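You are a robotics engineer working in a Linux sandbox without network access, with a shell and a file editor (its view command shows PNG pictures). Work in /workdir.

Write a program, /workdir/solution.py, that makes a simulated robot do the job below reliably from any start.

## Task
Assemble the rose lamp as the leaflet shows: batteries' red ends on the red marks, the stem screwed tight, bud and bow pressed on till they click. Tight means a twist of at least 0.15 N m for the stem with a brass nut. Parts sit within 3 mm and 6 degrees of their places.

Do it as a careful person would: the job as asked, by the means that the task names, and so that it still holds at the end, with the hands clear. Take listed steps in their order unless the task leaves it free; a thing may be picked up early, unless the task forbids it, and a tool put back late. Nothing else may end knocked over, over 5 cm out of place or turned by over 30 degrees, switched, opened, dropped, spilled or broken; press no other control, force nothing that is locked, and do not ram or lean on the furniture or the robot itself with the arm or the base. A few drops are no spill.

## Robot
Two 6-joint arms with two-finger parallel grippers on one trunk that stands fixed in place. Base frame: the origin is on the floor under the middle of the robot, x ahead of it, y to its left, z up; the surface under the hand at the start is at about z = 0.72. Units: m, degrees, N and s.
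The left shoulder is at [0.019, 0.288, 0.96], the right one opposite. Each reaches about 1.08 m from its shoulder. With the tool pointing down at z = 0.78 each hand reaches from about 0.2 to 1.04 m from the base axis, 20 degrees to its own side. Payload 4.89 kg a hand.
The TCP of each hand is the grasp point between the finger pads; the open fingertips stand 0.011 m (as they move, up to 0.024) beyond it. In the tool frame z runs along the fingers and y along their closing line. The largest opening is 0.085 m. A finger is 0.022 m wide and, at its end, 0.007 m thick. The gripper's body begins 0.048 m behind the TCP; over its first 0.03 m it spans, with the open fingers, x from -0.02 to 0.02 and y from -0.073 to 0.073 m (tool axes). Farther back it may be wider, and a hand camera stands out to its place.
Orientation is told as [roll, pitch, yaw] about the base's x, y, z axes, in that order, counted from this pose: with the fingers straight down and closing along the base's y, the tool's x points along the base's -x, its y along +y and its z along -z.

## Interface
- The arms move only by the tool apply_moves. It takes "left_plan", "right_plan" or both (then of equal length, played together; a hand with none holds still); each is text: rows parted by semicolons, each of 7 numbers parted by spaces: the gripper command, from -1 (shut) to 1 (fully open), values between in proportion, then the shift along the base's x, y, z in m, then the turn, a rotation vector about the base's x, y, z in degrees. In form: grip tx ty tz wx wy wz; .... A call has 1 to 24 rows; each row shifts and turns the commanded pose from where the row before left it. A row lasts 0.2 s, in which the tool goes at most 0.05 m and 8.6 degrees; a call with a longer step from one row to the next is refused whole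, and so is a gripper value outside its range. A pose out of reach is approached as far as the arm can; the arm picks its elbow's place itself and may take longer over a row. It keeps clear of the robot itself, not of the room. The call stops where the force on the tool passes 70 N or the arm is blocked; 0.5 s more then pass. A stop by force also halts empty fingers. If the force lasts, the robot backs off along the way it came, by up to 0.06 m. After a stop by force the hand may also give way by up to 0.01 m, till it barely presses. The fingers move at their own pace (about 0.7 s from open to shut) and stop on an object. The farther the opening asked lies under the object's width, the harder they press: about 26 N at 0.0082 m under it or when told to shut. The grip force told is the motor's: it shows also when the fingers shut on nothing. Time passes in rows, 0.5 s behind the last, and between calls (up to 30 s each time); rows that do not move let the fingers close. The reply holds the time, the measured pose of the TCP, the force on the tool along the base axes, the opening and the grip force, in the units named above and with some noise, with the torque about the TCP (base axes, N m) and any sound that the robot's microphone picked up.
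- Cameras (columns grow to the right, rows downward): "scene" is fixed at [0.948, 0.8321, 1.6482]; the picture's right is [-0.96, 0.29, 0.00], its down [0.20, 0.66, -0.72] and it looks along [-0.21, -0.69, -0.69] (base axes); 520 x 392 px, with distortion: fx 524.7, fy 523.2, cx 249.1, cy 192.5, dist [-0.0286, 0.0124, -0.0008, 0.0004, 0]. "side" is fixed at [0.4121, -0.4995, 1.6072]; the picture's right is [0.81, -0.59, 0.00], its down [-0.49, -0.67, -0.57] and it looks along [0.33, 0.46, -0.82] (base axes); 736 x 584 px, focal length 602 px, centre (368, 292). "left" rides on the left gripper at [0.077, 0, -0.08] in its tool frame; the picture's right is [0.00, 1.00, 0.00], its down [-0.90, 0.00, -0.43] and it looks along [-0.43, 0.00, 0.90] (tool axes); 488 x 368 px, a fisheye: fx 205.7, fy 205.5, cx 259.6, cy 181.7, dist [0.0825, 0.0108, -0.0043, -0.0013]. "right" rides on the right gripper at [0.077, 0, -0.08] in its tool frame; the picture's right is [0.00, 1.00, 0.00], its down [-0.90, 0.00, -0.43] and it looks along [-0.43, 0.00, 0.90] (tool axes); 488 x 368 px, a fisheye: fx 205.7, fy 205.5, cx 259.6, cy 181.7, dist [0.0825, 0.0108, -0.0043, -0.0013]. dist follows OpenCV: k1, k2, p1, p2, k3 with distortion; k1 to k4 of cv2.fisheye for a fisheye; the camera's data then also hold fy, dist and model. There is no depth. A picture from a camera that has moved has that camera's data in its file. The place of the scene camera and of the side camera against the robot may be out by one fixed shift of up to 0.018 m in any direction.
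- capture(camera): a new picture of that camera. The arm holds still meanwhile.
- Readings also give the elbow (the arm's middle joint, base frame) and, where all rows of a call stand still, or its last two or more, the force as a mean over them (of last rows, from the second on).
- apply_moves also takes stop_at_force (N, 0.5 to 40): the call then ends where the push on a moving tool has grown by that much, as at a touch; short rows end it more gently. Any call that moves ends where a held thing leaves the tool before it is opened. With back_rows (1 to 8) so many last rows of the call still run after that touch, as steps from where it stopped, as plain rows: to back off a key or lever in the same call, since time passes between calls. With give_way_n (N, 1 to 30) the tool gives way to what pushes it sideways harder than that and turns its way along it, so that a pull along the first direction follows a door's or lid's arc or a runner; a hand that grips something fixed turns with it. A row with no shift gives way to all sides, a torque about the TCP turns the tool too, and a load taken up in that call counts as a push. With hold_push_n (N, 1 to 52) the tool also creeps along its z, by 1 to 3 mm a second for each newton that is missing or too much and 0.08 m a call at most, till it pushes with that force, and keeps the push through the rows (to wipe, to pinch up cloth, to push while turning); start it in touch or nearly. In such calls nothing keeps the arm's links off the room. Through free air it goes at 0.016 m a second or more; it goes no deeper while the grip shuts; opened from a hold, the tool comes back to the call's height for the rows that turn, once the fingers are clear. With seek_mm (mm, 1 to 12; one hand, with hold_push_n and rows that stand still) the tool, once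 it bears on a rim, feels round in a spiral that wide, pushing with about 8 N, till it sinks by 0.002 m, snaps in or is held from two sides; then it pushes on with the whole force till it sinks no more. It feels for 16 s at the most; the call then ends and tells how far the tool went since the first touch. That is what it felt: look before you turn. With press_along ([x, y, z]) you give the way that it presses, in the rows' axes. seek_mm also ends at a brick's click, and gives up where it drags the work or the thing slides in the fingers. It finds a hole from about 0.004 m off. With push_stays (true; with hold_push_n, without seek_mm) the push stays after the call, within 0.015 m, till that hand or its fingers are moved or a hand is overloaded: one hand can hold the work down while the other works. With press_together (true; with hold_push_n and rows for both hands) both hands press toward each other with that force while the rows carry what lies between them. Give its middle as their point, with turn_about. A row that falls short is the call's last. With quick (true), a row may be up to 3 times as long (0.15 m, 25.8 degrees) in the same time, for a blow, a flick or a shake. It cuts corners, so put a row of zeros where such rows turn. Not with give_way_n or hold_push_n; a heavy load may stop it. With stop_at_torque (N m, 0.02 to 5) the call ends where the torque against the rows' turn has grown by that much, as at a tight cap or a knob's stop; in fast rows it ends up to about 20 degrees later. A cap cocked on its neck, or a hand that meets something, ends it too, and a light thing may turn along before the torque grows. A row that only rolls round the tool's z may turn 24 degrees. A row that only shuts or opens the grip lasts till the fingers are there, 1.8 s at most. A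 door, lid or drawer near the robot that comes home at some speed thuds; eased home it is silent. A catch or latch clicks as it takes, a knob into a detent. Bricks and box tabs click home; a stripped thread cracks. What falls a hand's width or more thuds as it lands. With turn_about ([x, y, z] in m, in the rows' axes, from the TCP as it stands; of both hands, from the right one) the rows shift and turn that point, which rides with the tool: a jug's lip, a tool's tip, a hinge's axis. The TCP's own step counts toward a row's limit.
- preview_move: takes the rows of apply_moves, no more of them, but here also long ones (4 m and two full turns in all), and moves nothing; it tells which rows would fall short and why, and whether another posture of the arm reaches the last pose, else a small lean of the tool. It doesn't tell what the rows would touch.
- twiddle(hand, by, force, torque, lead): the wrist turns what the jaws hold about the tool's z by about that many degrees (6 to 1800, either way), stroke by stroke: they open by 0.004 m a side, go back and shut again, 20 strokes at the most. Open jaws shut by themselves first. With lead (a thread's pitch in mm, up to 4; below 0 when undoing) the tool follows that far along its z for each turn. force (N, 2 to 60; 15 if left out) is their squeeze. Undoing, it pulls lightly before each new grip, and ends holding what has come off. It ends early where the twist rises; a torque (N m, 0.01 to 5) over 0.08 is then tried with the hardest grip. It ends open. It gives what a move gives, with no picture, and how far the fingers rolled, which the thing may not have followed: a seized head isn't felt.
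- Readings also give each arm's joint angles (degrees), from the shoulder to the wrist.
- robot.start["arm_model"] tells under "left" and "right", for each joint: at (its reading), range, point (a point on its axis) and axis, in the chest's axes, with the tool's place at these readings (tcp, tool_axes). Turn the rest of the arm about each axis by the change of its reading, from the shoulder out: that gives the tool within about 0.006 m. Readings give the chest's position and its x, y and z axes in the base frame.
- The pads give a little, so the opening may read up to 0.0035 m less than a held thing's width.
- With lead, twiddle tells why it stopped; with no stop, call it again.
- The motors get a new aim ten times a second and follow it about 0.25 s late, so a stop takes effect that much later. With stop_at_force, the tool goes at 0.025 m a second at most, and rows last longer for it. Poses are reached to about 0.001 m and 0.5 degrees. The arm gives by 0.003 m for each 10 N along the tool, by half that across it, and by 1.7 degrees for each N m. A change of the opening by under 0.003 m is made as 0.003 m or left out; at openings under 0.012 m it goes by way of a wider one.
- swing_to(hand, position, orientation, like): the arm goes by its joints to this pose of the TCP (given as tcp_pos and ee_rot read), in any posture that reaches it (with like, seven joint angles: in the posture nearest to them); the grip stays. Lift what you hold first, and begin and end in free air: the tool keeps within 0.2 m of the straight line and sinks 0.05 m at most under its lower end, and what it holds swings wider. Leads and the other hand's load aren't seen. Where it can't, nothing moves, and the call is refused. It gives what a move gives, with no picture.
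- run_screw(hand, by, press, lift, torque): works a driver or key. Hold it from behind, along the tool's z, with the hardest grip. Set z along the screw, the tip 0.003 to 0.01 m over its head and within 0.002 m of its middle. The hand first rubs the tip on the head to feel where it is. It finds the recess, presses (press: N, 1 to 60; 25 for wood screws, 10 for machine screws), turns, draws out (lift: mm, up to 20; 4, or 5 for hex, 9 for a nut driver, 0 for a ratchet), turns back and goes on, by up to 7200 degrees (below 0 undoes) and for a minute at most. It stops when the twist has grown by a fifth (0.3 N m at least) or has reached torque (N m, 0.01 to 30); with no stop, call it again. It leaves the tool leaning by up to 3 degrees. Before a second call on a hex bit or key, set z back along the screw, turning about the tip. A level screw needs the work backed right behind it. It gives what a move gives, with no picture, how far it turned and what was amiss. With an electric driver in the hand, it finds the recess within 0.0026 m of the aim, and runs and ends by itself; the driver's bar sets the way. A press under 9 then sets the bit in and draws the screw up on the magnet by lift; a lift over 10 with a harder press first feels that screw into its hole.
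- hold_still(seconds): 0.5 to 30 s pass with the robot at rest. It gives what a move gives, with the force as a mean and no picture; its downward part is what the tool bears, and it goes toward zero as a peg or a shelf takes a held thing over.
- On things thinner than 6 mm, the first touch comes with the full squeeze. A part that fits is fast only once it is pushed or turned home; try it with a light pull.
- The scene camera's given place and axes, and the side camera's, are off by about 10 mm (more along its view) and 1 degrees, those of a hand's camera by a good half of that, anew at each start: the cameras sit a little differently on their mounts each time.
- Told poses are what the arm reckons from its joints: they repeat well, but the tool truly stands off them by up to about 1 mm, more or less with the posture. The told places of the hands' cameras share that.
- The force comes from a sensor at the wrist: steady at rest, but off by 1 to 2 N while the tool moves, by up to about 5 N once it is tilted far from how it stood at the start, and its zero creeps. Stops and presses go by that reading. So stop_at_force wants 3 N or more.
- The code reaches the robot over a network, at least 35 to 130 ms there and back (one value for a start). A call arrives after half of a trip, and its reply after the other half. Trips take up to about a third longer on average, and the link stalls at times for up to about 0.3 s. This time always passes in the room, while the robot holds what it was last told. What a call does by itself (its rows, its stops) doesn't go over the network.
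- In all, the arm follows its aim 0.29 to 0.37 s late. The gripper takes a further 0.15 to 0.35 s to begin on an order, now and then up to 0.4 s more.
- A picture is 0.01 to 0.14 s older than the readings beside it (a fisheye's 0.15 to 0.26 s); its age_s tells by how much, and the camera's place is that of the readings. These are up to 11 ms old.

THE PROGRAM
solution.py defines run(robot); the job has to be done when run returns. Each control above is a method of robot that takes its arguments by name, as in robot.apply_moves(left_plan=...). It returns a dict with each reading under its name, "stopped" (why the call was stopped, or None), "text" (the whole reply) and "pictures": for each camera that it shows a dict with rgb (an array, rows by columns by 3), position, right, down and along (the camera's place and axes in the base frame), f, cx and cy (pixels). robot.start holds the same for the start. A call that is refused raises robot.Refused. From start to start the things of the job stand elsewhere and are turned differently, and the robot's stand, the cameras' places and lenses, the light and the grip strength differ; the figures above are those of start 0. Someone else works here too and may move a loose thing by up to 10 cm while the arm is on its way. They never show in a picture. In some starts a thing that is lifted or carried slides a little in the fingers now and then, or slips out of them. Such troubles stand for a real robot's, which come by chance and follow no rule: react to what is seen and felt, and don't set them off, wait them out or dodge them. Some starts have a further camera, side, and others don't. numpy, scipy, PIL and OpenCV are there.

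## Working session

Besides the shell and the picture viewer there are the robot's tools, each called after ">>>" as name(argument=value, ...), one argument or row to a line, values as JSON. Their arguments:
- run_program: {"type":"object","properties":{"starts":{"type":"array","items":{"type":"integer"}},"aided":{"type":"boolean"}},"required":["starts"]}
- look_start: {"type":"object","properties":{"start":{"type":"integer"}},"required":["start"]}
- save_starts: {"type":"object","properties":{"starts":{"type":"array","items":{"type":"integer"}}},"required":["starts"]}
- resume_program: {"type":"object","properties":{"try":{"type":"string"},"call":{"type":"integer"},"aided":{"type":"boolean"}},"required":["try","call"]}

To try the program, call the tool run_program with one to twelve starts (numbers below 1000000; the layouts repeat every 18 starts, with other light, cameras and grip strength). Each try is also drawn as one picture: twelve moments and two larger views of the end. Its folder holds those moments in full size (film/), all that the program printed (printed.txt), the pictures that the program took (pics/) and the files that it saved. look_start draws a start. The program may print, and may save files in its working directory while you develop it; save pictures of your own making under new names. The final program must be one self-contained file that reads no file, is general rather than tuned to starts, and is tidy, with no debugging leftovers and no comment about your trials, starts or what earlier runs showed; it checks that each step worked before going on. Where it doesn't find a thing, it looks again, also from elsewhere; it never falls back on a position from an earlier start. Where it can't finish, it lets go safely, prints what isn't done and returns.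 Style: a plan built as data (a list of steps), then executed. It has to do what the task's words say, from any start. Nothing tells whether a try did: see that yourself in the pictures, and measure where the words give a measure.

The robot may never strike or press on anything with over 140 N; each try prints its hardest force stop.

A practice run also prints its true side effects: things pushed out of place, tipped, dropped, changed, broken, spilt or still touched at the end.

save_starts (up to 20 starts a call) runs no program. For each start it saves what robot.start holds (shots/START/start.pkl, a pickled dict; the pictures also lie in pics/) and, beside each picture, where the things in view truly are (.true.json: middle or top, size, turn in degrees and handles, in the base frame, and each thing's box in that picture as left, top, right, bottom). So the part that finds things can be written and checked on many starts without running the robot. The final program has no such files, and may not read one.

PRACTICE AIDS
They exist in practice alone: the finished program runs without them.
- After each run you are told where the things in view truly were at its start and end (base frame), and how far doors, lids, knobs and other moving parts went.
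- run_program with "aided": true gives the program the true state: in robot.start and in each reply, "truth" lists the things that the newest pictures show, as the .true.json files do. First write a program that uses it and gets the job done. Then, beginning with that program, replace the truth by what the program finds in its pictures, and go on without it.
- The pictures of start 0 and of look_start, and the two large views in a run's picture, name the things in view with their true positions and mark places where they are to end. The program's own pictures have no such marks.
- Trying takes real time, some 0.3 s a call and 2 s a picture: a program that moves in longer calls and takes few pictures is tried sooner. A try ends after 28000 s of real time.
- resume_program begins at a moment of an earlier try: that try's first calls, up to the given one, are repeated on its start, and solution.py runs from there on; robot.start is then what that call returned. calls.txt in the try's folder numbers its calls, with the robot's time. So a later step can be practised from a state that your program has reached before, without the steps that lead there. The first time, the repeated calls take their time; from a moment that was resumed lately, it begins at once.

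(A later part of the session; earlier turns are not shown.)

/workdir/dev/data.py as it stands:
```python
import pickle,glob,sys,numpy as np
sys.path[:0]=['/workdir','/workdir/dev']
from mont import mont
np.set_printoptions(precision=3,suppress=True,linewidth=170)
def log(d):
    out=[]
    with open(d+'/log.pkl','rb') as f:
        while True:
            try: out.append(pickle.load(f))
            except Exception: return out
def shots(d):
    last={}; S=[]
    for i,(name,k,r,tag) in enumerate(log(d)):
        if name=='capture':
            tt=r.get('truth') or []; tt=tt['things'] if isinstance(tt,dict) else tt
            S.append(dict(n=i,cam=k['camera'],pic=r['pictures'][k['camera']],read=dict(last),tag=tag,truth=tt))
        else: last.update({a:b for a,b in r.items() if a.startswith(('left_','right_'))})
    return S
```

```bash
cd /workdir && cat src/40* src/50*
```

```text
# ---------------------------------------------------------------- what stands on the table

def widened(heights, radius):
    size = 2 * round(radius / GRID) + 1
    return cv2.dilate(np.float32(heights), cv2.getStructuringElement(cv2.MORPH_ELLIPSE, (size, size)))


def footprint(points):
    """The grid's cells under the convex hull of the points."""
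    mask = np.zeros(GROUND.shape[:2], np.uint8)
    return cv2.fillConvexPoly(mask, cv2.convexHull(cells(points)[:, ::-1]), 1) > 0


def around(point, radius):
    return np.linalg.norm(GROUND[..., :2] - point[:2], axis=-1) < radius


def opened(mask):
    """The mask without specks."""
    return cv2.morphologyEx(np.uint8(mask), cv2.MORPH_OPEN, np.ones((3, 3)))


def patches(mask, least_area):
    """The connected patches of a mask, the largest first."""
    labels = cv2.connectedComponents(opened(mask))[1]
    areas = np.bincount(labels.ravel()) * GRID ** 2
    return [labels == i for i in np.argsort(-areas) if i and areas[i] > least_area]


def leaflet_heights(sheet):
    """A leaflet leans back from the front edge of the patch that it hides on the table."""
    depth = GRID * np.cumsum(np.cumsum(sheet, axis=0) > 0, axis=0)
    width = depth[-1] > np.median(depth[-1][sheet.any(0)]) - 0.03
    return np.minimum(2.8 * depth, 0.28) * width


class Table:
    """Where the parts are, and how high everything else stands."""

    def __init__(self):
        self.places, self.lamp, self.tried_spots = {}, [BASE], []
        self.fixtures = np.full(GROUND.shape[:2], TABLE + 0.2)
        self.top = np.zeros(GROUND.shape[:2], bool)

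    @property
    def stack(self):
        """The parts on the lamp's axis, from the top down."""
        parts = [part for part, pose in self.places.items() if level_gap(pose, self.places[BASE]) < 0.008]
        return sorted(parts, key=lambda part: -part.focus(self.places[part])[2])

    @property
    def summit(self):
        """The highest point on the lamp's axis."""
        top = max(part.levels(self.places[part]).max() for part in self.stack)
        return np.array([*self.places[BASE][:2, 3], top])

    def chart(self, views):
        """Maps the bare table top, and the boards, leaflets and other things on it."""
        def seen(colour, height=0.0):
            return overhead(views, colour, GROUND + UP * (TABLE + height))

        if not (bare := patches(seen("table") > 0.5, 0.01)):
            raise Setback("the table is not in sight")
        top = footprint(GROUND[np.any(bare, axis=0)])
        heights, table = np.zeros(top.shape), seen("table", 0.008)
        for board in patches(top & (seen("wood", 0.008) - table > 0.55), 0.0006):
            box = cv2.minAreaRect(np.float32(GROUND[board][:, :2]))
            # A narrow board is a holder with pins along its edges.
            heights[footprint(cv2.boxPoints(box))] = 0.01 if min(box[1]) > 0.04 else 0.016
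        heights[cv2.blur(table, (5, 5)) > 0.75] = 0
        solid = widened(~top, 0.02) + widened(self.part_heights(), 0.012) == 0
        rest = solid & (table < 0.35)
        for block in patches(rest & ((heights == 0) | (seen("brown", 0.014) > 0.4)), 0.0005):
            heights[block] = 0.02
        heights[widened(rest & (seen("white", 0.03) > 0.4), 0.006) > 0] = 0.05
        for low, high in itertools.pairwise((0.012, 0.035, 0.065, 0.1, 0.14, 0.185)):
            solid &= seen("wood", low) < 0.4
            heights = np.maximum(heights, high * opened(solid))
        paper = np.uint8(top & (seen("white") - seen("green") > 0.5))
        for sheet in patches(cv2.morphologyEx(paper, cv2.MORPH_CLOSE, np.ones((7, 7))), 0.008)[::-1]:
            slope = leaflet_heights(footprint(GROUND[sheet]))
            heights = np.where(widened(footprint(GROUND[sheet]), 0.015) + slope > 0, slope, heights)
            heights[:, ~top.any(0)] = slope.max(1, keepdims=True)
        self.fixtures, self.top = TABLE + heights, top

    def heights(self, without):
        return np.maximum(self.fixtures, self.part_heights(without))

    def part_heights(self, without=()):
        heights = np.zeros(GROUND.shape[:2])
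        for part, pose in self.places.items():
            for block in () if part in without else part.blocks:
                points = moved(pose, block)
                np.maximum(heights, points[:, 2].max(), heights, where=footprint(points))
        return heights

    def is_print(self, part, pose):
        """Whether a supposed battery is only the picture of one on the base's floor."""
        return (part in BATTERIES and level_gap(pose, self.places.get(BASE, frame())) < 0.05
                and pose[2, 3] < TABLE + 0.005)

    def search(self, views, part, allowed, raised=0.0):
        """Notes where the pictures show the part, and tells whether they do. A part that was
        overlooked before and charted as a fixture is struck from the chart."""
        for other, pose in self.places.items():
            if other not in (part, BASE, DOME):
                allowed = allowed & ~around(other.middle(pose), 0.012)
        pose = find(views, part, allowed, raised, lambda pose: not self.is_print(part, pose))
        if pose is None:
            return False
        under, foot = footprint(moved(pose, part.points)), part.levels(pose).min()
        if np.median(self.fixtures[under]) > foot + 0.017:
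            self.fixtures[widened(under, 0.009) > 0] = max(foot, TABLE)
        if (self.heights([part])[under] == TABLE).mean() > 0.7 and foot < TABLE + 0.011:
            seeing = best_views(views, part.focus(pose))
            pose = fit(seeing, part.pieces, part.grounded(pose), SLIDING, (4, 3, 3))
        self.note(part, pose)
        return True

    def recheck(self, views, point):
        """Looks again for loose things near the point that are no longer where they were."""
        for part, pose in list(self.places.items()):
            seeing = best_views(views, part.focus(pose))
            if (part not in self.lamp[1:] and level_gap(pose, frame(point)) < 0.2
                    and len(seeing) > 1 and agreement(seeing, part.pieces, pose) < 0.2):
                self.search(views, part, around(pose[:3, 3], 0.15))

    def shows(self, view, part, least):
        """Whether the picture shows the part where it is thought to be."""
        pose = fit([view], part.pieces, self.places[part], SLIDING, (6, 4, 3))
        return gap(pose, self.places[part]) < 0.005 and agreement([view], part.pieces, pose) > least

    def is_bare(self, view, point):
        """Whether the picture shows nothing new on the table round the point."""
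        bare = around(point, 0.06) & (widened(self.heights(()) + ~self.top, 0.018) < TABLE + MM)
        pixels = view.project(np.vstack([point, GROUND[bare] + UP * TABLE]))[None]
        strange = pick(view.clear, pixels) * (pick(view.like("wood or shade"), pixels) < 0.3)
        return strange.sum() * GRID ** 2 < 0.0003

    def track(self, view):
        """Follows the lamp by the uppermost landmark that shows well; tells whether one does."""
        for part in self.stack:
            known = self.places[part]
            if part in (BOW, DOME, COVER, BASE):
                pose = fit([view], part.pieces, known, SLIDING, (8, 5, 3, 3))
                if agreement([view], part.pieces, pose) > 0.4:
                    self.note(BASE, shifted(self.places[BASE], (pose - known)[:3, 3]))
                    return True
            view.hide([points for _, points in part.pieces], known)
        return False

    def note(self, part, pose):
        """Records a part's place. All that is on the base goes along with it."""
        if part is BASE and BASE in self.places:
            base = self.places[BASE]
            for other, place in self.places.items():
                if level_gap(place, base) < 0.045:
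                    self.places[other] = shifted(place, (pose - base)[:3, 3])
        self.places[part] = pose

    def free_spots(self, part, start, shoulder):
        """Places to set the part down within easy reach of a shoulder, the best first."""
        heights = self.heights([part])
        free, airy, inland = (GRID * cv2.distanceTransform(np.uint8(mask), cv2.DIST_L2, 5) for mask in
                              (self.top & (heights == TABLE), heights < TABLE + 0.09, self.top))
        costs = (np.linalg.norm((GROUND - start)[..., :2], axis=-1) - 10 * np.minimum(free, 0.055)
                 - 3 * np.minimum(airy, 0.14) - 4 * np.minimum(inland, 0.1)
                 + sum(0.3 * around(spot, 0.05) for spot in self.tried_spots))
        costs[(free < part.points[:, 0].max() + 0.006) | ~around(shoulder, 0.86)] = np.inf
        spots = []
        while len(spots) < 16 and np.isfinite(costs.min()):
            spots.append(GROUND[np.unravel_index(costs.argmin(), costs.shape)])
            costs[around(spots[-1], 0.04)] = np.inf
        if not spots:
            raise Setback(f"the table has no free spot for the {part.name}")
        return spots


class Clearance:
    """Judges tool poses against what stands on the table."""

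    def __init__(self, table, without=()):
        self.maps = {0: table.heights(without)}

    def headroom(self, points, margin):
        if margin not in self.maps:
            self.maps[margin] = widened(self.maps[0], margin)
        below = self.maps[margin][tuple(np.moveaxis(cells(points), -1, 0))]
        return (points[..., 2] - below).min(-1)

    def usable(self, side, poses):
        posture = Posture(side, poses)
        return posture.reachable & (self.headroom(posture.joints, 0.066) > 0.066)

    def airy(self, arm, poses):
        """Whether the arm may pass briskly through each pose with what it holds."""
        points = np.vstack([*hand_points(arm.opening), *([arm.load.points] if arm.load else [])])
        airy = self.usable(arm.side, poses)
        points = moved(poses[airy], points)
        airy[airy] = (self.headroom(points, 0.018) > 0.012) & (points[..., 2].min(1) > TABLE + 0.055)
        return airy

    def costs(self, side, poses, width, slack, rise):
        """How tight each pose is (inf if too tight) for a hand that comes down from `rise`
        above and whose fingers work between `width` and `slack` more."""
        usable = self.usable(side, poses) & Posture(side, shifted(poses, UP * rise)).reachable
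        costs = np.where(usable, 0.3 * (Posture(side, poses).roll / 180) ** 2, np.inf)
        fingers, body = hand_points(width + slack)
        fingers = np.vstack([fingers, hand_points(width)[0]])
        fingers, body = moved(poses[usable], fingers), moved(poses[usable], body)
        for margin, price in (0.015, 0.2), (0.006, 0.4), (0.003, 2.5), (0, 8):
            depth = np.maximum(0.001 - self.headroom(fingers, margin),
                               0.006 - self.headroom(body, 2 * margin + 0.006))
            costs[usable] += price * np.clip(depth / 0.003, 0, 1)
        blocked = ((depth > 0.012) | (self.headroom(body, 0.003) < 0.002)
                   | (fingers[..., 2].min(1) < TABLE))
        costs[usable] += np.where(blocked, np.inf, 0)
        return costs

    def easiest(self, arm, poses, extra, width, slack, rise):
        """The least costly pose, or None."""
        costs = self.costs(arm.side, poses, width, slack, rise) + arm.effort(poses) + extra
        return poses[costs.argmin()] if np.isfinite(costs).any() else None


# ---------------------------------------------------------------- the arms

@dataclass
class Load:
    part: Part
    hold: np.ndarray        # the part's pose in the tool frame
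    seen: np.ndarray        # the same as the hand's camera showed it after the grip
    lean: float             # the tilt at which it can be set down

    @property
    def points(self):
        return moved(self.hold, self.part.points)


class Arm:
    def __init__(self, robot, side, table):
        self.robot, self.side, self.table, self.readings = robot, side, table, robot.start
        self.shoulder = SHOULDER * MIRROR[side]
        self.grip, self.calibration = FULL_OPENING, UNCALIBRATED
        self.load, self.sounds = None, []

    def read(self, name):
        return np.array(self.readings[f"{self.side}_{name}"])

    @property
    def pose(self):
        axes = Rotation.from_euler("xyz", self.read("ee_rot"), degrees=True).as_matrix()
        return frame(self.read("tcp_pos"), axes @ DOWN)

    @property
    def opening(self):
        return float(self.read("opening"))

    def call(self, control, **arguments):
        """Works a control of the robot and tells why it stopped early, if it did."""
        try:
            self.readings = control(**arguments)
        except self.robot.Refused as refusal:
            raise Setback(f"the robot refused a move: {refusal}") from refusal
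        self.sounds += re.findall(r"\w+", str(self.readings.get("heard") or ""))
        stopped = self.readings["stopped"]
        if self.load and "left the tool" in str(stopped):
            self.readings = self.robot.hold_still(seconds=2)
        if self.load and self.opening < 0.6 * self.load.part.grip.width * MM:
            raise Setback(f"the {self.unload().name} slipped out of the fingers")
        return stopped

    def play(self, rows, **options):
        command = 2 * self.grip / FULL_OPENING - 1
        lines = [" ".join(f"{value:.6f}" for value in (command, *row)) for row in rows]
        for first in range(0, len(lines), 24):
            plan = {f"{self.side}_plan": "; ".join(lines[first:first + 24])}
            if stopped := self.call(self.robot.apply_moves, **plan, **options):
                return stopped
        return None

    def rows(self, poses, pace):
        rows = []
        for start, end in itertools.pairwise([self.pose, *poses]):
            step = np.r_[(end - start)[:3, 3], turn_between(start, end)]
            count = int(max(gap(start, end) / pace, np.linalg.norm(step[3:]) / 8.4)) + 1
            rows += [step / count] * count
        return rows

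    def follow(self, poses, pace=0.035):
        if stopped := self.play(self.rows([*poses, poses[-1]], pace)):
            raise Setback(f"the {self.side} arm was stopped: {stopped}")

    def settle(self, pose, pace=0.015):
        """Goes straight to a pose nearby and corrects what it missed it by."""
        for _ in range(3):
            if gap(self.pose, pose) > 0.0002 or abs(turn_between(self.pose, pose)).max() > 0.25:
                self.follow([pose], pace)

    def feel(self, pose, pace=0.001, force=4):
        """Creeps toward a pose; tells whether a touch ended the move."""
        return bool(self.play(self.rows([pose], pace), stop_at_force=force))

    def rise(self, height):
        goal = within_reach(self.side, shifted(self.pose, UP * height))
        for _ in range(2):
            if gap(self.pose, goal) > 0.001:
                self.follow([goal], 0.012)

    def open_to(self, opening):
        self.grip = min(opening, FULL_OPENING)
        self.play(np.zeros((1, 6)))

    def unload(self):
        load, self.load = self.load, None
        self.table.note(load.part, self.pose @ load.hold)
        return load.part

    def release(self, slack):
        """Lets go. A gripper may leave out a small change, so it is asked till it has opened."""
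        width = max(self.opening, self.unload().grip.width * MM)
        for extra in np.arange(0, 0.01, 0.0007):
            self.open_to(width + slack + extra)
            if self.opening > width + 0.002:
                return
        raise Setback("the fingers do not open")

    def look(self):
        self.call(self.robot.hold_still, seconds=0.5)
        picture = self.robot.capture(camera=self.side)["pictures"][self.side]
        return View(picture, self.pose, self.opening, self.calibration)

    def past_load(self, view):
        """The same picture without what the hand holds."""
        view = view.anew(self.calibration)
        if self.load:
            view.hide(self.load.part.blocks, view.tool @ self.load.hold)
        return view

    def effort(self, poses):
        """A cost for how far the wrist must roll to each pose."""
        return abs(Posture(self.side, poses).roll - Posture(self.side, self.pose).roll) / 400

    def twist(self, centre, samples):
        """The torque on the hand about the upright through a point, from now on."""
        twists = []
        for _ in range(samples):
            if twists:
                self.call(self.robot.hold_still, seconds=0.5)
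            lever = np.cross(self.read("tcp_pos") - centre, self.read("ft_force"))
            twists.append((self.read("moment") + lever)[2])
        return np.mean(twists)
```

```bash
cd /workdir && cat src/60*
```

```text
# ---------------------------------------------------------------- looking, moving and carrying

# Poses of the right hand as x, y, z, spin and pitch; the left hand mirrors them.
PARKED = (0.42, -0.5, 1.0, 0, 0)
LOOKOUTS = [(0.55, -0.45, 1.08, 0, 0), (0.8, -0.42, 1.04, -50, 0), (0.85, -0.25, 1.0, 60, 10),
            (0.7, -0.2, 1.0, 130, 10), (0.8, -0.05, 1.0, 10, 0), (0.64, -0.1, 1.0, -40, 10),
            (0.58, 0.12, 1.06, 20, 0)]


@dataclass
class Grasp:
    arm: Arm
    pose: np.ndarray
    width: float
    opening: float
    rise: float             # how far above the pose the fingers are clear of the part
    lean: float             # the tilt at which the part can be set down
    direct: bool            # whether it can go straight onto the lamp


def side_grips(part, pose):
    """Tool poses that grip the part, each with its width and pitch, a tilt to set the part
    down at, whether the grip is true enough for mounting, and a cost."""
    grip, lies = part.grip, tilt(pose)
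    stands, stances = lies < 1 and pose[2, 3] < TABLE + MM, grip.stances()
    if 30 < lies < 150:
        stances = [(spun(bearing(pose[2]) + angle), 0) for angle in (-15, 0, 15, 165, 180, 195)]
    pitches = (0, 10, 20, 30, 40, 50, 60, 75, 90, 105, 120, 135, 160, 180)
    for pitch, bite in itertools.product(np.union1d(pitches, np.negative(pitches)), grip.bites):
        slant = abs(pitch)
        lean = 0 if slant <= 60 else 80 if lies > 120 and slant <= 135 else lies
        heights = np.add(grip.tips if slant <= 20 else grip.aslant, dip(pitch))
        if lies > 120:
            heights = [part.height / MM - 2 - dip(pitch)]
        for (rank, height), (stance, skew) in itertools.product(enumerate(heights), stances):
            tool = pose @ stance @ pinch(grip.width, height, pitch, bite)
            if tilt(tool) > 118:
                cost = ((180 - tilt(tool)) ** 2 + (slant - lean) ** 2) / 45 ** 2 + lean / 20
                cost += 0.3 * rank + (grip.bites[0] - bite + abs(skew)) / 15
                true = stands and slant <= 20 and bite == grip.bites[0] and not skew
                yield tool, grip.width * MM, slant, lean, true, cost


def end_grips(part, pose):
    """The same for the ends of a long part that lies close beside something."""
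    axis, lean = (pose[:3, 0], 0) if part in BATTERIES else (pose[:3, 2], 90)
    if part.grip.length and abs(axis[2]) < 0.5:
        for spin, pitch, bite in itertools.product((90, 270), range(-30, 31, 10), (11, 6, 16)):
            tool = spun(bearing(axis) + spin) @ pinch(part.grip.length, dip(pitch) - 4.5, pitch, bite)
            cost = 1.5 + lean / 20 + (pitch / 25) ** 2 + abs(11 - bite) / 15
            yield shifted(tool, part.middle(pose)), part.grip.length * MM, 90, lean, False, cost


class Workshop:
    def __init__(self, robot):
        self.table, self.chance, self.failures = Table(), np.random.default_rng(0), 0
        self.failed_grasps = []
        self.arms = [Arm(robot, side, self.table) for side in ("left", "right")]

    def nearest(self, point):
        return min(self.arms, key=lambda arm: np.linalg.norm(arm.shoulder - point))

    @property
    def fitter(self):
        """The arm that reaches the lamp best."""
        return self.nearest(self.table.places[BASE][:3, 3])

    def station(self, arm, x, y, z, spin, pitch):
        mirror = MIRROR[arm.side]
        pose = spun(spin * mirror[1]) @ pitched(pitch) @ frame(axes=DOWN)
        return within_reach(arm.side, shifted(pose, mirror * [x, y, z]))

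    def park(self, arm):
        if gap(arm.pose, self.station(arm, *PARKED)) > 0.02:
            self.route(arm, self.station(arm, *PARKED))

    def route(self, arm, goal):
        """Goes up, across at the lowest free level, and down to the goal."""
        clearance, ends = Clearance(self.table), (arm.pose, goal)
        for level in np.arange(min(end[2, 3] for end in ends), 1.25, 0.015):
            up, down = (climb(arm.side, end, level) for end in ends)
            across = np.array([up[-1], *sweep(arm.side, up[-1], down[-1])])
            drawn_in = [pose for leg in (up, down) for pose in leg if level_gap(pose, leg[0]) > 0.004]
            if clearance.airy(arm, across).all() and clearance.clears(arm, drawn_in):
                return arm.follow([*up, *across, *down[::-1]])
        raise NoWay(f"the {arm.side} arm has no free way")

    def travel(self, arm, goal):
        self.park(next(other for other in self.arms if other is not arm))
        self.route(arm, goal)

    def look_at(self, arm, point, nearer=0.0, aside=0.0):
        """A picture of the point from above, the camera so much nearer to the arm and aside."""
        inward = unit((arm.shoulder - point) * [1, 1, 0])
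        pulls = lattice((-0.03, 0, 0.03, 0.06, 0.1, 0.15), (-0.04, 0, 0.04), np.arange(0.17, 0.46, 0.03))
        eyes = point + (pulls + [nearer, aside, 0]) @ [inward, np.cross(UP, inward), UP]
        attitudes = [turn([0, pitch, 0]) @ DOWN for pitch in (0, -20, 20)]
        if arm.load and tilt(arm.pose) > 155:
            attitudes = [arm.pose[:3, :3]]
        hands = np.concatenate([SPINS @ frame(axes=axes) @ frame(-CAMERA) for axes in attitudes])
        poses = np.concatenate([shifted(hands, eye) for eye in eyes])
        clearance, lines = Clearance(self.table), np.linspace(point, eyes, 30, axis=1)[:, 12:]
        hidden = Clearance(self.table, KIT).headroom(lines, 0.009) < 0
        costs = np.repeat(abs(pulls) @ [20, 25, 8] + 3 * hidden, len(hands))
        costs += arm.effort(poses) - tilt(poses) / 25
        rays = unit(moved(np.linalg.inv(poses), point[None])[:, 0] - CAMERA)
        shown = (rays @ CAMERA_AXIS > 0.82) & (rays[:, 0] > (-0.1 if arm.load else -0.55))
        for batch in np.array_split(poses[shown][np.argsort(costs[shown])], 60):
            for pose in batch[clearance.airy(arm, batch)]:
                with suppress(NoWay):
                    self.travel(arm, pose)
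                    return arm.look()
        raise NoWay("there is no free place to look from")

    def inspect(self, arm, point):
        return [self.look_at(arm, point, *offset)
                for offset in ((0.005, 0.055), (0.065, 0), (0.005, -0.055))]

    def survey(self):
        """Looks over the whole table, finds the loose parts and charts the rest."""
        views = []
        for arm in self.arms:
            own, again = [], arm.calibration is not UNCALIBRATED
            for lookout in LOOKOUTS:
                detour = again * self.chance.uniform(-1, 1, 5) * [0.02, 0.04, 0, 15, 0]
                self.travel(arm, self.station(arm, *lookout + detour))
                arm.open_to(FULL_OPENING)
                own.append(arm.look())
            if not again:
                arm.calibration = calibrate(own)
            views += [view.anew(arm.calibration) for view in own]
        loose = [part for part in KIT if part not in self.table.lamp]
        for part in loose:
            self.table.places.pop(part, None)
        for part in (BASE, *loose):
            self.table.search(views, part, np.ones(GROUND.shape[:2], bool))
        self.table.chart(views)

    def locate(self, part):
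        """Finds a loose part from close by, and notes which of its neighbours have moved."""
        table = self.table
        if part not in table.places:
            self.survey()
        for doubt in (0, 0.03, 0.06, 0.1) if part in table.places else ():
            known = table.places[part]
            point, raised = part.focus(known), part.levels(known).min() - TABLE
            views = self.inspect(self.nearest(point), point)
            if not any(table.search(views, part, around(point, radius), level)
                       for radius, level in ((0.02, raised), (0.25, 0), (0.25, 0.027))):
                break
            pose = table.places[part]
            score = np.median([agreement([view], part.pieces, pose) for view in views])
            if score > CONVINCING - doubt and np.linalg.norm(part.focus(pose) - point) < 0.02:
                return table.recheck(views, point)
        table.places.pop(part, None)
        raise Setback(f"the {part.name} was not found")

    def sight(self, arm):
        """Measures where the lamp is from straight above; gives the picture."""
        table = self.table
        for _ in range(4):
            known = table.places[BASE]
            view = self.look_at(arm, table.summit)
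            if not table.track(arm.past_load(view)):
                table.search(self.inspect(arm, table.summit), BASE, around(known[:3, 3], 0.25))
            elif gap(known, table.places[BASE]) < 0.006:
                return view
        raise Setback("the lamp is not in sight")

    def stands(self, part, hold, lean, spots):
        """Tool poses that set the held part on one of the spots, and a cost for each."""
        tool = np.linalg.inv(hold)
        pose = part.grounded(frame(axes=turn(lean * unit(np.cross(UP, tool[:3, 2])))))
        pose = shifted(pose, -part.middle(pose) * [1, 1, 0])
        poses = np.concatenate([shifted(SPINS @ pose @ tool, spot) for spot in spots])
        costs = np.repeat(0.06 * np.arange(len(spots)), len(SPINS))
        if lean > 30:
            # A lying part needs room for a hand that comes aslant from beyond its top.
            hand = shifted(spun(bearing(pose[:3, 2])) @ pitched(45), part.middle(pose) + UP * 0.03)
            hands = poses @ hold @ np.linalg.inv(pose) @ hand @ frame(axes=DOWN)
            room = Clearance(self.table, [part]).costs(self.fitter.side, hands, 0.04, 0, 0.05)
            costs += np.minimum(room, 3) + (poses @ hold)[:, 0, 2]
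        return poses, costs

    def choose_grasp(self, step):
        """The best grip that takes the step's part to the lamp, or to a handier place."""
        part, pose = step.part, self.table.places[step.part]
        grips = [*side_grips(part, pose), *end_grips(part, pose)]
        tools, widths, slants, leans, true, costs = map(np.array, zip(*grips))
        for failed in self.failed_grasps:
            change = abs(np.linalg.inv(failed) @ tools) - np.eye(4)
            costs += 3 * np.exp(-(change ** 2).sum(1) @ [3, 3, 3, 2500])
        rise, clearance = min(np.ptp(part.levels(pose)), 0.07) + 0.012, Clearance(self.table, [part])
        spots, options = self.table.free_spots(part, pose[:3, 3], self.fitter.shoulder), []
        for arm, width, slack in itertools.product(self.arms, set(widths), (0.016, 0.008, 0.004)):
            total = costs + clearance.costs(arm.side, tools, width, slack, rise) + 0.008 / slack
            for i in np.flatnonzero(np.isfinite(total) & (widths == width)):
                if true[i] and slants[i] <= step.slant * (arm is self.fitter):
                    options.append((total[i] + slants[i] / 10, arm, i, slack, True))
                options.append((total[i] + 3, arm, i, slack, False))
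        for _, arm, i, slack, direct in sorted(options, key=lambda option: option[0])[:300]:
            hold = np.linalg.inv(tools[i]) @ pose
            if direct:
                way = step.way_in(self.table, arm, hold)
            else:
                stands = self.stands(part, hold, leans[i], spots)
                way = clearance.easiest(arm, *stands, widths[i], 0.014, 0.07)
            if way is not None:
                return Grasp(arm, tools[i], widths[i], widths[i] + slack, rise, leans[i], direct)
        raise Setback(f"no hand can get at the {part.name}")

    def take(self, part, grasp):
        arm, pose = grasp.arm, self.table.places[part]
        arm.open_to(grasp.opening)
        self.hover(arm, grasp.pose, grasp.rise)
        self.failed_grasps.append(grasp.pose)
        if not self.table.shows(arm.look(), part, 0.3 - 0.03 * self.failures):
            raise Setback(f"the {part.name} has moved")
        if arm.feel(grasp.pose, 0.002, 5):
            if gap(arm.pose, grasp.pose) > 0.003:
                arm.rise(grasp.rise)
                raise Setback(f"something is in the way of the {part.name}")
            arm.follow([shifted(arm.pose, UP * 0.002)])
        arm.open_to(0)
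        if not 0.97 * grasp.width - 0.0037 < arm.opening < 1.06 * grasp.width + 0.0015:
            arm.open_to(grasp.opening)
            arm.rise(grasp.rise)
            raise Setback(f"the fingers did not close well on the {part.name}")
        seen = fit([arm.look()], part.pieces, pose, SLIDING, (6, 4, 3, 3))
        arm.load = Load(part, *np.linalg.inv(arm.pose) @ [pose, seen], grasp.lean)
        del self.table.places[part], self.failed_grasps[-1]
        arm.rise(0.02)

    def hover(self, arm, pose, rise):
        self.travel(arm, shifted(pose, UP * rise))
        arm.settle(shifted(pose, UP * rise))

    def put_down(self, arm):
        load = arm.load
        spots = self.table.free_spots(load.part, arm.pose[:3, 3], self.fitter.shoulder)
        poses, costs = self.stands(load.part, load.hold, load.lean, spots)
        pose = Clearance(self.table).easiest(arm, poses, costs, arm.opening, 0.014, 0.07)
        if pose is None:
            raise Setback(f"there is no room to set the {load.part.name} down")
        spot = np.array([*load.part.middle(pose @ load.hold)[:2], TABLE])
        self.table.tried_spots.append(spot)
        with suppress(NoWay):
            if not self.table.is_bare(arm.past_load(self.look_at(arm, spot)), spot):
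                self.table.recheck([arm.past_load(view) for view in self.inspect(arm, spot)], spot)
                raise Setback(f"the spot for the {load.part.name} is taken")
        self.hover(arm, pose, 0.06)
        if not arm.feel(shifted(pose, UP * 0.012), 0.003, 5):
            arm.feel(shifted(pose, -UP * 0.01))
        if (arm.pose - pose)[2, 3] > 0.005 * len(self.table.tried_spots):
            arm.rise(0.04)
            raise Setback(f"something stands on the spot for the {load.part.name}")
        arm.release(0.014)
        arm.rise(0.07)

    def fetch(self, step):
        """Gets the step's part into a hand that can mount it; gives that arm."""
        for _ in range(4):
            self.locate(step.part)
            grasp = self.choose_grasp(step)
            self.take(step.part, grasp)
            if grasp.direct:
                return grasp.arm
            self.put_down(grasp.arm)
        raise Setback(f"the {step.part.name} could not be stood up within reach")

    def free_hands(self):
        """Sets down whatever is held: on a free spot, or else on what lies below it."""
        for arm in self.arms:
            for _ in range(6):
                with suppress(*TROUBLES):
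                    if arm.load:
                        self.put_down(arm)
            with suppress(Setback):
                if arm.load:
                    arm.feel(shifted(arm.pose, UP * (TABLE - arm.pose[2, 3])), 0.003)
                    arm.release(0.014)
                    arm.rise(0.07)

    def carry_out(self, step):
        self.failed_grasps, self.table.tried_spots = [], []
        for self.failures in range(ATTEMPTS):
            try:
                step.do(self)
                return True
            except TROUBLES as setback:
                print(f"Setback at '{step.words}': {setback}.")
                self.free_hands()
        return False
```

```bash
cd /workdir && cat src/70*; cat dev/trace.py
```

```text
# ---------------------------------------------------------------- the steps

@dataclass
class Survey:
    words: str

    def do(self, shop):
        shop.survey()
        missing = [part.name for part in KIT if part not in shop.table.places]
        if BASE.name in missing or missing and shop.failures < 2:
            raise Setback(f"not found: {', '.join(missing)}")


@dataclass
class Mount:
    """Lowers a part onto the lamp, feels for its way in and gauges how it sits. In mm."""
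    words: str
    part: Part
    seat: float             # its foot above the table when it is home
    entry: float = 0        # with its foot below this it has found its way in
    gauge: float = 0        # the opening at which the fingertips bear on its top
    slack: float = 8        # how far the fingers open to let go
    slant = 20              # how far the hand may lean, for the sake of reach
    pushes = (12, 25)       # N, in turn, for as long as it is not home

    def do(self, shop):
        table = shop.table
        if not (self.over_seat(table) and self.secure(shop, shop.fitter)):
            arm = shop.fetch(self)
            self.insert(arm, self.approach(shop, arm))
            self.let_go(table, arm)
            if not self.secure(shop, arm):
                raise Setback(f"the {self.part.name} is not home")
        table.lamp.append(self.part)

    def home(self, table):
        return frame([*table.places[BASE][:2, 3], TABLE + self.seat * MM])

    def seats(self, table):
        return self.home(table) @ SPINS

    def rise(self, table):
        """How far above its seat the part is clear of the lamp."""
        return table.summit[2] + 0.012 - self.home(table)[2, 3]

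    def over_seat(self, table):
        pose = table.places.get(self.part)
        return pose is not None and level_gap(pose, self.home(table)) < 0.006

    def way_in(self, table, arm, hold):
        """The tool's pose with the part home, or None."""
        poses, width = self.seats(table) @ np.linalg.inv(hold), self.part.grip.width * MM
        clearance = Clearance(table, [self.part, *table.lamp])
        return clearance.easiest(arm, poses, 0, width, self.slack * MM, self.rise(table))

    def aim(self, shop, arm):
        view, load = shop.sight(arm), arm.load
        expected = view.tool @ load.seen
        seen = fit([view], self.part.pieces, expected, SLIDING, (8, 5, 3, 3))
        if abs((seen - expected)[:3, 3] @ view.tool[:3, 0]) > (1.6 + 0.3 * shop.failures) * MM:
            raise Setback(f"the {self.part.name} has slid in the fingers")
        return view

    def approach(self, shop, arm):
        """Brings the part over its seat and takes a last look; gives the tool's goal."""
        table, aimed_at = shop.table, frame()
        for _ in range(3):
            self.aim(shop, arm)
            if (pose := self.way_in(table, arm, arm.load.hold)) is None:
                raise Setback("the lamp is out of reach")
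            shop.hover(arm, pose, self.rise(table))
            unmoved, aimed_at = gap(aimed_at, table.places[BASE]) < 0.003, table.places[BASE]
            if unmoved or table.shows(arm.past_load(arm.look()), BASE, 0.3):
                return pose
        raise Setback("the lamp keeps moving")

    def insert(self, arm, pose):
        entered = self.probe(arm, pose, spiral(0.0012, 3), self.entry - self.seat)
        if entered is None:
            raise Setback(f"the {self.part.name} does not find its way in")
        return entered

    def probe(self, arm, pose, offsets, shortfall):
        """Tries the offsets until the hand gets within the shortfall of the pose's height."""
        for offset in offsets:
            goal = shifted(pose, offset)
            if offset.any():
                arm.follow([shifted(arm.pose, UP * 0.002)])
                arm.settle(shifted(goal, UP * (arm.pose - goal)[2, 3]))
            if not arm.feel(shifted(goal, -UP * 0.009)):
                raise Setback(f"the lamp is not under the {self.part.name}")
            if (arm.pose - goal)[2, 3] < shortfall * MM:
                return goal
        return None

    def let_go(self, table, arm):
        arm.release(self.slack * MM)
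        arm.rise(table.summit[2] + 0.036 - arm.pose[2, 3])

    def is_home(self, arm, excess):
        return -0.004 < excess < 0.002

    def secure(self, shop, arm):
        """Touches the part's top, and presses on it if need be; tells whether it is home."""
        shop.sight(arm)
        table, height = shop.table, self.part.height / MM
        slants = np.array([0, -10, 10, -20, 20])
        seats, rise = self.seats(table), max(self.rise(table) - self.part.height, 0) + 0.03
        poses = np.concatenate([seats @ pinch(self.gauge, height + 0.8 * dip(slant), slant, 19 if slant else 11)
                                for slant in slants])
        pose = Clearance(table, [self.part, *table.lamp]).easiest(
            arm, poses, np.repeat(abs(slants) / 5, len(seats)), self.gauge * MM, 0, rise)
        if pose is None:
            raise Setback("the lamp is out of reach")
        arm.open_to(self.gauge * MM)
        shop.hover(arm, pose, rise)
        arm.feel(shifted(pose, -UP * 0.007))
        for push in self.pushes:
            excess = (arm.pose - pose)[2, 3]
            if excess > -0.004 and not self.is_home(arm, excess):
                arm.play(np.zeros((10, 6)), hold_push_n=push, press_along=[0, 0, -1])
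        excess = (arm.pose - pose)[2, 3]
        axes = levelled(table.places[self.part])[:3, :3]
        table.note(self.part, frame(self.home(table)[:3, 3] + UP * excess, axes))
        arm.rise(rise)
        return self.is_home(arm, excess)


class LayBattery(Mount):
    def do(self, shop):
        if not self.over_seat(shop.table):
            self.find_bay(shop.table, shop.sight(shop.fitter))
        super().do(shop)

    def find_bay(self, table, view):
        table.note(BASE, bay_heading(view, table.places[BASE]))

    def home(self, table):
        return table.places[BASE] @ frame(np.array([0, -BAY, self.seat]) * MM)

    def seats(self, table):
        return self.home(table)[None]

    def aim(self, shop, arm):
        self.find_bay(shop.table, super().aim(shop, arm))

    def secure(self, shop, arm):
        if not super().secure(shop, arm):
            return False
        view, seat = shop.sight(arm), self.seats(shop.table)
        return marked(view, "brown", seat, (-16, 0, 8))[0] < 0.4 < marked(view, "red", seat, (17, 0, 8))[0]


class ScrewOn(Mount):
    """Sets the stem on the screw and runs it down the six turns of its thread."""
    slant = 0
    pushes = ()

    def let_go(self, table, arm):
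        for _ in range(3):
            if arm.call(arm.robot.twiddle, hand=arm.side, by=715, force=15, lead=1.0):
                break
            arm.open_to(0.016)
            arm.settle(levelled(arm.pose))
        super().let_go(table, arm)

    def is_home(self, arm, excess):
        return -0.004 < excess < (self.entry - self.seat) * MM


class Tighten(Mount):
    """Turns the stem by its nut, bearing down so that the base cannot turn along."""
    torque = 0.21           # N m
    pushes = ()

    def do(self, shop):
        arm = shop.fitter
        if not (any(self.stroke(shop, arm) for _ in range(10)) and self.secure(shop, arm)):
            raise Setback("the stem is not tight yet")

    def stroke(self, shop, arm):
        """Gives the nut up to a sixth of a turn; tells whether it is tight."""
        shop.sight(arm)
        table, nut = shop.table, self.home(shop.table)[:3, 3]
        poses, clearance = self.seats(table) @ pinch(25.4, 5, -15, 12.7), Clearance(table, table.lamp)
        costs = clearance.costs(arm.side, poses, 0.025, 0.009, 0.095)
        ahead = sum(np.roll(costs, i) for i in range(5))
        pose = clearance.easiest(arm, poses, ahead, 0.025, 0.009, 0.095)
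        if pose is None:
            raise Setback("the nut is out of reach")
        arm.open_to(0.034)
        shop.hover(arm, pose, 0.095)
        try:
            arm.feel(pose, 0.002, 5)
            zero = arm.twist(nut, 8)
            arm.open_to(0)
            if gap(arm.pose, pose) > 0.003 or not 0.023 < arm.opening < 0.0268:
                raise Setback("the fingers are not on the nut")
            arm.play([[0, 0, -min(5 + shop.failures, 10) * MM, 0, 0, 0]])
            return self.wrench(arm, nut, zero)
        finally:
            arm.open_to(0.034)
            arm.rise(0.1)

    def wrench(self, arm, nut, zero):
        twists = np.zeros(2)
        for _ in range(20):
            arm.play([[0, 0, 0, 0, 0, -1.5]] * 2, turn_about=(nut - arm.pose[:3, 3]).tolist())
            twists = np.r_[twists, arm.twist(nut, 2) - zero]
            if twists[-3:].mean() > self.torque:
                return True
            if (twists > self.torque / 2).sum() > 8:
                raise Setback("the base turns along with the nut")
        return False


class Thread(Mount):
    """Slides a part down the stem."""

    def insert(self, arm, pose):
        pose = super().insert(arm, pose)
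        if (arm.pose - pose)[2, 3] > 0.003:
            self.probe(arm, pose, ring(0.0007, 6), 3)


class ClickOn(Mount):
    pushes = (30, 45, 52)

    def insert(self, arm, pose):
        arm.sounds.clear()
        super().insert(arm, pose)

    def is_home(self, arm, excess):
        catches = [sound for sound in arm.sounds if sound in ("snap", "click", "pop")]
        return super().is_home(arm, excess) and bool(catches) and catches[-1] != "pop"


ATTEMPTS = 10
PLAN = [
    Survey("find the parts"),
    LayBattery("lay in the first battery", BATTERIES[0], seat=8, entry=10, slack=3.2),
    LayBattery("lay in the second battery", BATTERIES[1], seat=8, entry=10, slack=3.2),
    Mount("put the cover in", COVER, seat=23, entry=27, gauge=14),
    ScrewOn("screw the stem on", STEM, seat=41, entry=48.5),
    Tighten("tighten the stem", STEM, seat=41),
    Thread("slide the leaf sleeve on", SLEEVE, seat=54, entry=122.5, gauge=10),
    Thread("slide the calyx on", CALYX, seat=88, entry=122.5, gauge=12),
    Thread("slide the red cup on", RED_CUP, seat=102, entry=122.5, gauge=46),
    Thread("slide the pink cup on", PINK_CUP, seat=110, entry=122.5, gauge=28, slack=4),
    ClickOn("press the bud on", BUD, seat=119, entry=122.5),
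    Mount("put the dome on", DOME, seat=27, entry=29.5),
    ClickOn("press the bow on", BOW, seat=206, entry=209.5),
]


def run(robot):
    shop, steps = Workshop(robot), list(PLAN)
    while steps and shop.carry_out(steps[0]):
        print(f"Done: {steps.pop(0).words}.")
    for arm in shop.arms:
        with suppress(Setback):
            shop.park(arm)
    if steps:
        print(f"Not done: {'; '.join(step.words for step in steps)}.")

import pickle as _pickle, time as _time, traceback as _tb
np.set_printoptions(precision=4,suppress=True,linewidth=200)
_TN={'base':'lamp base','first battery':'battery','second battery':'battery','stem':'brass','red cup':'red petal','pink cup':'pink petal','leaf sleeve':'sleeve'}
import builtins as _b
_TF=open('trace.txt','w')
def print(*a,**k):
    _b.print(*a,**k,file=_TF,flush=True)
    if str(a[0]).startswith(('Setback','Not done')): _b.print(*a)
class _Recorder:
    def __init__(s, robot):
        s._r = robot; s.start = robot.start; s.Refused = robot.Refused
        s.f = open('log.pkl', 'wb'); s.n = 0; s.truth = {}; s.tag = ''; s.time=0
        s._log('start', {}, robot.start)
    def _log(s, name, k, r):
        r = dict(r); s.time=r.get('time',s.time)
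        if name == 'start': r['pictures'] = {}
        _pickle.dump((name, k, r, s.tag), s.f); s.f.flush()
        tt = r.get('truth') or []
        tt = tt['things'] if isinstance(tt, dict) else tt
        new = {}
        for t in tt: new.setdefault(t['name'], []).append(t)
        if name in ('start', 'capture'): s.truth.update(new)
        extra = [x[:150] for x in r['text'].split('\n') if not x.startswith(('left_', 'right_', 'chest', 'time', 'taken','strokes')) and 'joints allow' not in x and 'changed by as much' not in x and 'stops so far' not in x]
        if extra and name != 'start': print('  >>', s.n, r.get('time'), extra)
    def __getattr__(s, name):
        def call(**k):
            r = getattr(s._r, name)(**k); s.n += 1; s._log(name, k, r); return r
        return call
def _say(*a): print('   ',_R.n,*a)
def _err(part,pose):
    c=part.middle(pose); out=f'{part.name} {c.round(4)} tilt {tilt(pose):.0f}'
    T=[t for n in _R.truth if _TN.get(part.name,part.name) in n for t in _R.truth[n]]
    if T:
        t=min(T,key=lambda t:np.linalg.norm(t['centre']-c)); out+=f' | err {((c-t["centre"])/MM).round(1)} true tilt {t["tilt"]}'
        if part in (BASE,*BATTERIES): out+=f' yaw {np.degrees(np.arctan2(pose[1,0],pose[0,0])):.1f}/{t["yaw"]}'
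    return out
def _wrap(cls,name,after):
    f=getattr(cls,name)
    def g(*a,**k):
        old=_R.tag; _R.tag=old+'/'+name
        try: r=f(*a,**k)
        finally: _R.tag=old
        try: after(r,*a,**k)
        except Exception: _tb.print_exc()
        return r
    setattr(cls,name,g)
def _state(shop): return dict(places={p.name:v for p,v in shop.table.places.items()},lamp=[p.name for p in shop.table.lamp],fixtures=shop.table.fixtures.astype(np.float32),top=shop.table.top,corr=[a.calibration.mount for a in shop.arms],n=_R.n)
_wrap(Workshop,'survey',lambda r,s:_say('survey missing',[p.name for p in KIT if p not in s.table.places]))
_wrap(Workshop,'locate',lambda r,s,p:_say('locate',_err(p,s.table.places[p])))
_wrap(Workshop,'sight',lambda r,s,a:(p:=next(p for p in s.table.stack if p in (BOW,DOME,COVER,BASE))) and _say('sight',_err(p,s.table.places[p]),'cam',((r.pose-s.table.places[p])[:3,3]).round(2),'a %.2f'%agreement([r],p.pieces,s.table.places[p]),*(['drift',((np.linalg.inv(r.tool)@fit([r],a.load.part.pieces,r.tool@a.load.seen,SLIDING,(8,5,3,3))-a.load.seen)[:3,3]/MM).round(1),'\n          held',_err(a.load.part,a.pose@a.load.hold)] if a.load else [])))
_wrap(Workshop,'choose_grasp',lambda g,s,st:_say('grasp',g.arm.side,'direct' if g.direct else f'relay lean {g.lean:.0f}',f'tilt {180-tilt(g.pose):.0f} open {g.opening:.3f} roll {Posture(g.arm.side,g.pose).roll:.0f} cost {Clearance(s.table,[st.part]).costs(g.arm.side,g.pose[None],g.width,g.opening-g.width,g.rise)[0]:.2f}'))
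_wrap(Workshop,'take',lambda r,s,p,g:_say('took',g.arm.opening,'seen-hold',((g.arm.load.seen-g.arm.load.hold)[:3,3]/MM).round(1)))
_wrap(Workshop,'put_down',lambda r,s,a:_say('put',a.pose[:3,3].round(3),f'tilt {180-tilt(a.pose):.0f}'))
_wrap(Arm,'feel',lambda r,a,p,*x:_say('feel',r,((a.pose-p)[:3,3]/MM).round(1),a.read('ft_force')) if r or 'take' not in _R.tag else 0)
_wrap(Arm,'twist',lambda r,a,c,n=1:print(f'[{n}:{r:.2f}]',end=''))
_wrap(Mount,'secure',lambda r,st,s,a:_say('secure',r,'excess %.1f'%((s.table.places[st.part]-st.home(s.table))[2,3]/MM)))
_wrap(Workshop,'carry_out',lambda r,s,st:(_pickle.dump(_state(s),open('state%d.pkl'%PLAN.index(st),'wb')),_say('== t',_R.time,'real %.0f cpu %.0f'%(_time.time()-_T0,_time.process_time()))))
_run=run
def run(robot):
    global _R,_T0
    _R=_Recorder(robot); _T0=_time.time(); _run(_R)
```

```bash
cd /workdir && cat dev/ed.py; ls dev; cat dev/ts; cat dev/t_relay.py; cat dev/lab.py
```

```text
def sub(f,*pairs):
    import glob
    f=glob.glob('/workdir/src/'+f+'*')[0] if f[0].isdigit() else f
    s=open(f).read()
    for a,b in zip(pairs[::2],pairs[1::2]):
        assert a in s,(f,a); s=s.replace(a,b)
    open(f,'w').write(s)
budset.pkl
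budset.py
cal.py
cal2.pkl
calls.py
collect.py
data.py
e1.py
e10.py
e11.py
e12.py
e13.py
e14.py
e15.py
e16.py
e17.py
e18.py
e19.py
e2.py
e20.py
e21.py
e22.py
e23.py
e24.py
e3.py
e4.py
e5.py
e6.py
e7.py
e8.py
e9.py
ed.py
events.py
kin.py
lab.py
lib0.py
poses.pkl
rec.py
refcal.pkl
refcal.py
shapes.py
shapes2.py
show.py
t_base.py
t_bud.py
t_bud2.py
t_cal.py
t_chart.py
t_find.py
t_ov.py
t_plan.py
t_relay.py
t_survey.py
trace.py
ts
#!/bin/bash
cd /workdir; export OMP_NUM_THREADS=1; ./py dev/t_survey.py 0 $1 > /tmp/p0 2>&1 & ./py dev/t_survey.py 1 $1 > /tmp/p1 2>&1; wait; cat /tmp/p0 /tmp/p1 | sort -n
./py -c "
from lab import *
mont([np.ascontiguousarray(pickle.load(open('/tmp/S%d'%s,'rb'))[3][75:220]) for s in range(18)],'v/a.png',3,1.15)"
from lab import *
def chain(shop,st):
    T=shop.table; out=[]; T.tried_spots=[]
    for _ in range(5):
        g=shop.choose_grasp(st); c=Clearance(T,[st.part]).costs(g.arm.side,g.pose[None],g.width,g.opening-g.width,g.rise)[0]
        out.append(f"{g.arm.side[0]}{'D' if g.direct else 'R%.0f'%g.lean}/t{180-tilt(g.pose):.0f}/c{c:.1f}")
        if g.direct: break
        hold=np.linalg.inv(g.pose)@T.places.pop(st.part)
        spots=T.free_spots(st.part,g.pose[:3,3],shop.fitter.shoulder); P=Clearance(T).easiest(g.arm,*shop.stands(st.part,hold,g.lean,spots),g.width,0.014,0.07)
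        Q=P@hold; T.places[st.part]=st.part.grounded(Q if g.lean else levelled(Q)); T.tried_spots.append(st.part.middle(Q)); out.append(str(Q[:2,3].round(2)))
    return out
if __name__=='__main__':
    d='runs/038_start4'; shop=shop_of(d,9); T=shop.table; A=run_views(d)
    T.search([v for v in A if v.s['n']<=830][-3:],BUD,around(np.array([0.9,-0.22]),0.04)); print(*chain(shop,PLAN[10]))
    d='runs/038_start7'; A=run_views(d)
    for n in (568,629,673):
        shop=shop_of(d,6); T=shop.table
        T.search([v for v in A if v.s['n']<=n][-3:],CALYX,around(np.array([0.864,0.06]),0.04)); print(*chain(shop,PLAN[7]))
from data import *
import glob as _g, time, os
for _f in sorted(_g.glob('/workdir/src/*.py')): exec(compile(open(_f).read(),_f,'exec'))
DIRS=sorted(glob.glob('runs/029_*')+glob.glob('runs/030_*'))
def tool_of(r,h): return frame(r[h+'_tcp_pos'],Rotation.from_euler('xyz',r[h+'_ee_rot'],degrees=True).as_matrix()@DOWN)
def cals(S,M): return {c:Calibration(M[c],np.median([mkview(s).wood for s in S if s['cam']==c][:7],0)) for c in M}
def mkview(s,corr=UNCALIBRATED):
    v=View(s['pic'],tool_of(s['read'],s['cam']),s['read'][s['cam']+'_opening'],corr); v.s=s; return v
def views_of(d):
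    C=pickle.load(open('dev/cal2.pkl','rb')); S=shots(d); c=cals([s for s in S if s['tag']=='survey'],{h:C[d,h] for h in MIRROR}); return [mkview(s,c[s['cam']]) for s in S]
def overlay(v,pieces,P,size=260,reach=3):
    px=v.project(moved(P,np.vstack([p for _,p in pieces]))); c=(px.min(0)+px.max(0))/2; r=np.ptp(px,axis=0).max()*0.6+2; k=size/2/r
    im=cv2.warpAffine(v.rgb,np.array([[k,0,size/2-k*c[0]],[0,k,size/2-k*c[1]]]),(size,size),flags=cv2.INTER_CUBIC)
    tr=traced(v,pieces,P,reach)
    if tr:
        for p,f in zip(tr[1],tr[4]): cv2.circle(im,tuple(((p-c)*k+size/2).round().astype(int)),1,(0,255,255) if f else (0,0,255),-1)
    return im
class Fake:
    Refused=KeyError
    def __init__(s,start): s.start=start
def shop_of(d,k):
    st=pickle.load(open(f'{d}/state{k}.pkl','rb')); L=log(d); r=[x[2] for x in L[:st['n']+1] if x[0]!='capture'][-1]
    shop=Workshop(Fake(r)); T=shop.table; N={p.name:p for p in KIT}
    T.places={N[n]:v for n,v in st['places'].items()}; T.lamp=[N[n] for n in st['lamp']]; T.fixtures=st['fixtures'].astype(float).round(5); T.top=st.get('top')
    for a,c in zip(shop.arms,st['corr']): a.calibration=Calibration(c,UNCALIBRATED.wood)
    return shop
def hmap(T): return cv2.applyColorMap((np.sqrt((T.heights(())-TABLE).clip(0)/0.3)*255).astype(np.uint8),cv2.COLORMAP_TURBO)[::-1,::-1,::-1]
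def run_views(d):
    c=dict(zip(('left','right'),pickle.load(open(sorted(glob.glob(d+'/state*.pkl'))[0],'rb'))['corr'])); S=shots(d); c=cals(S[:14],c); return [mkview(s,c[s['cam']]) for s in S]
```

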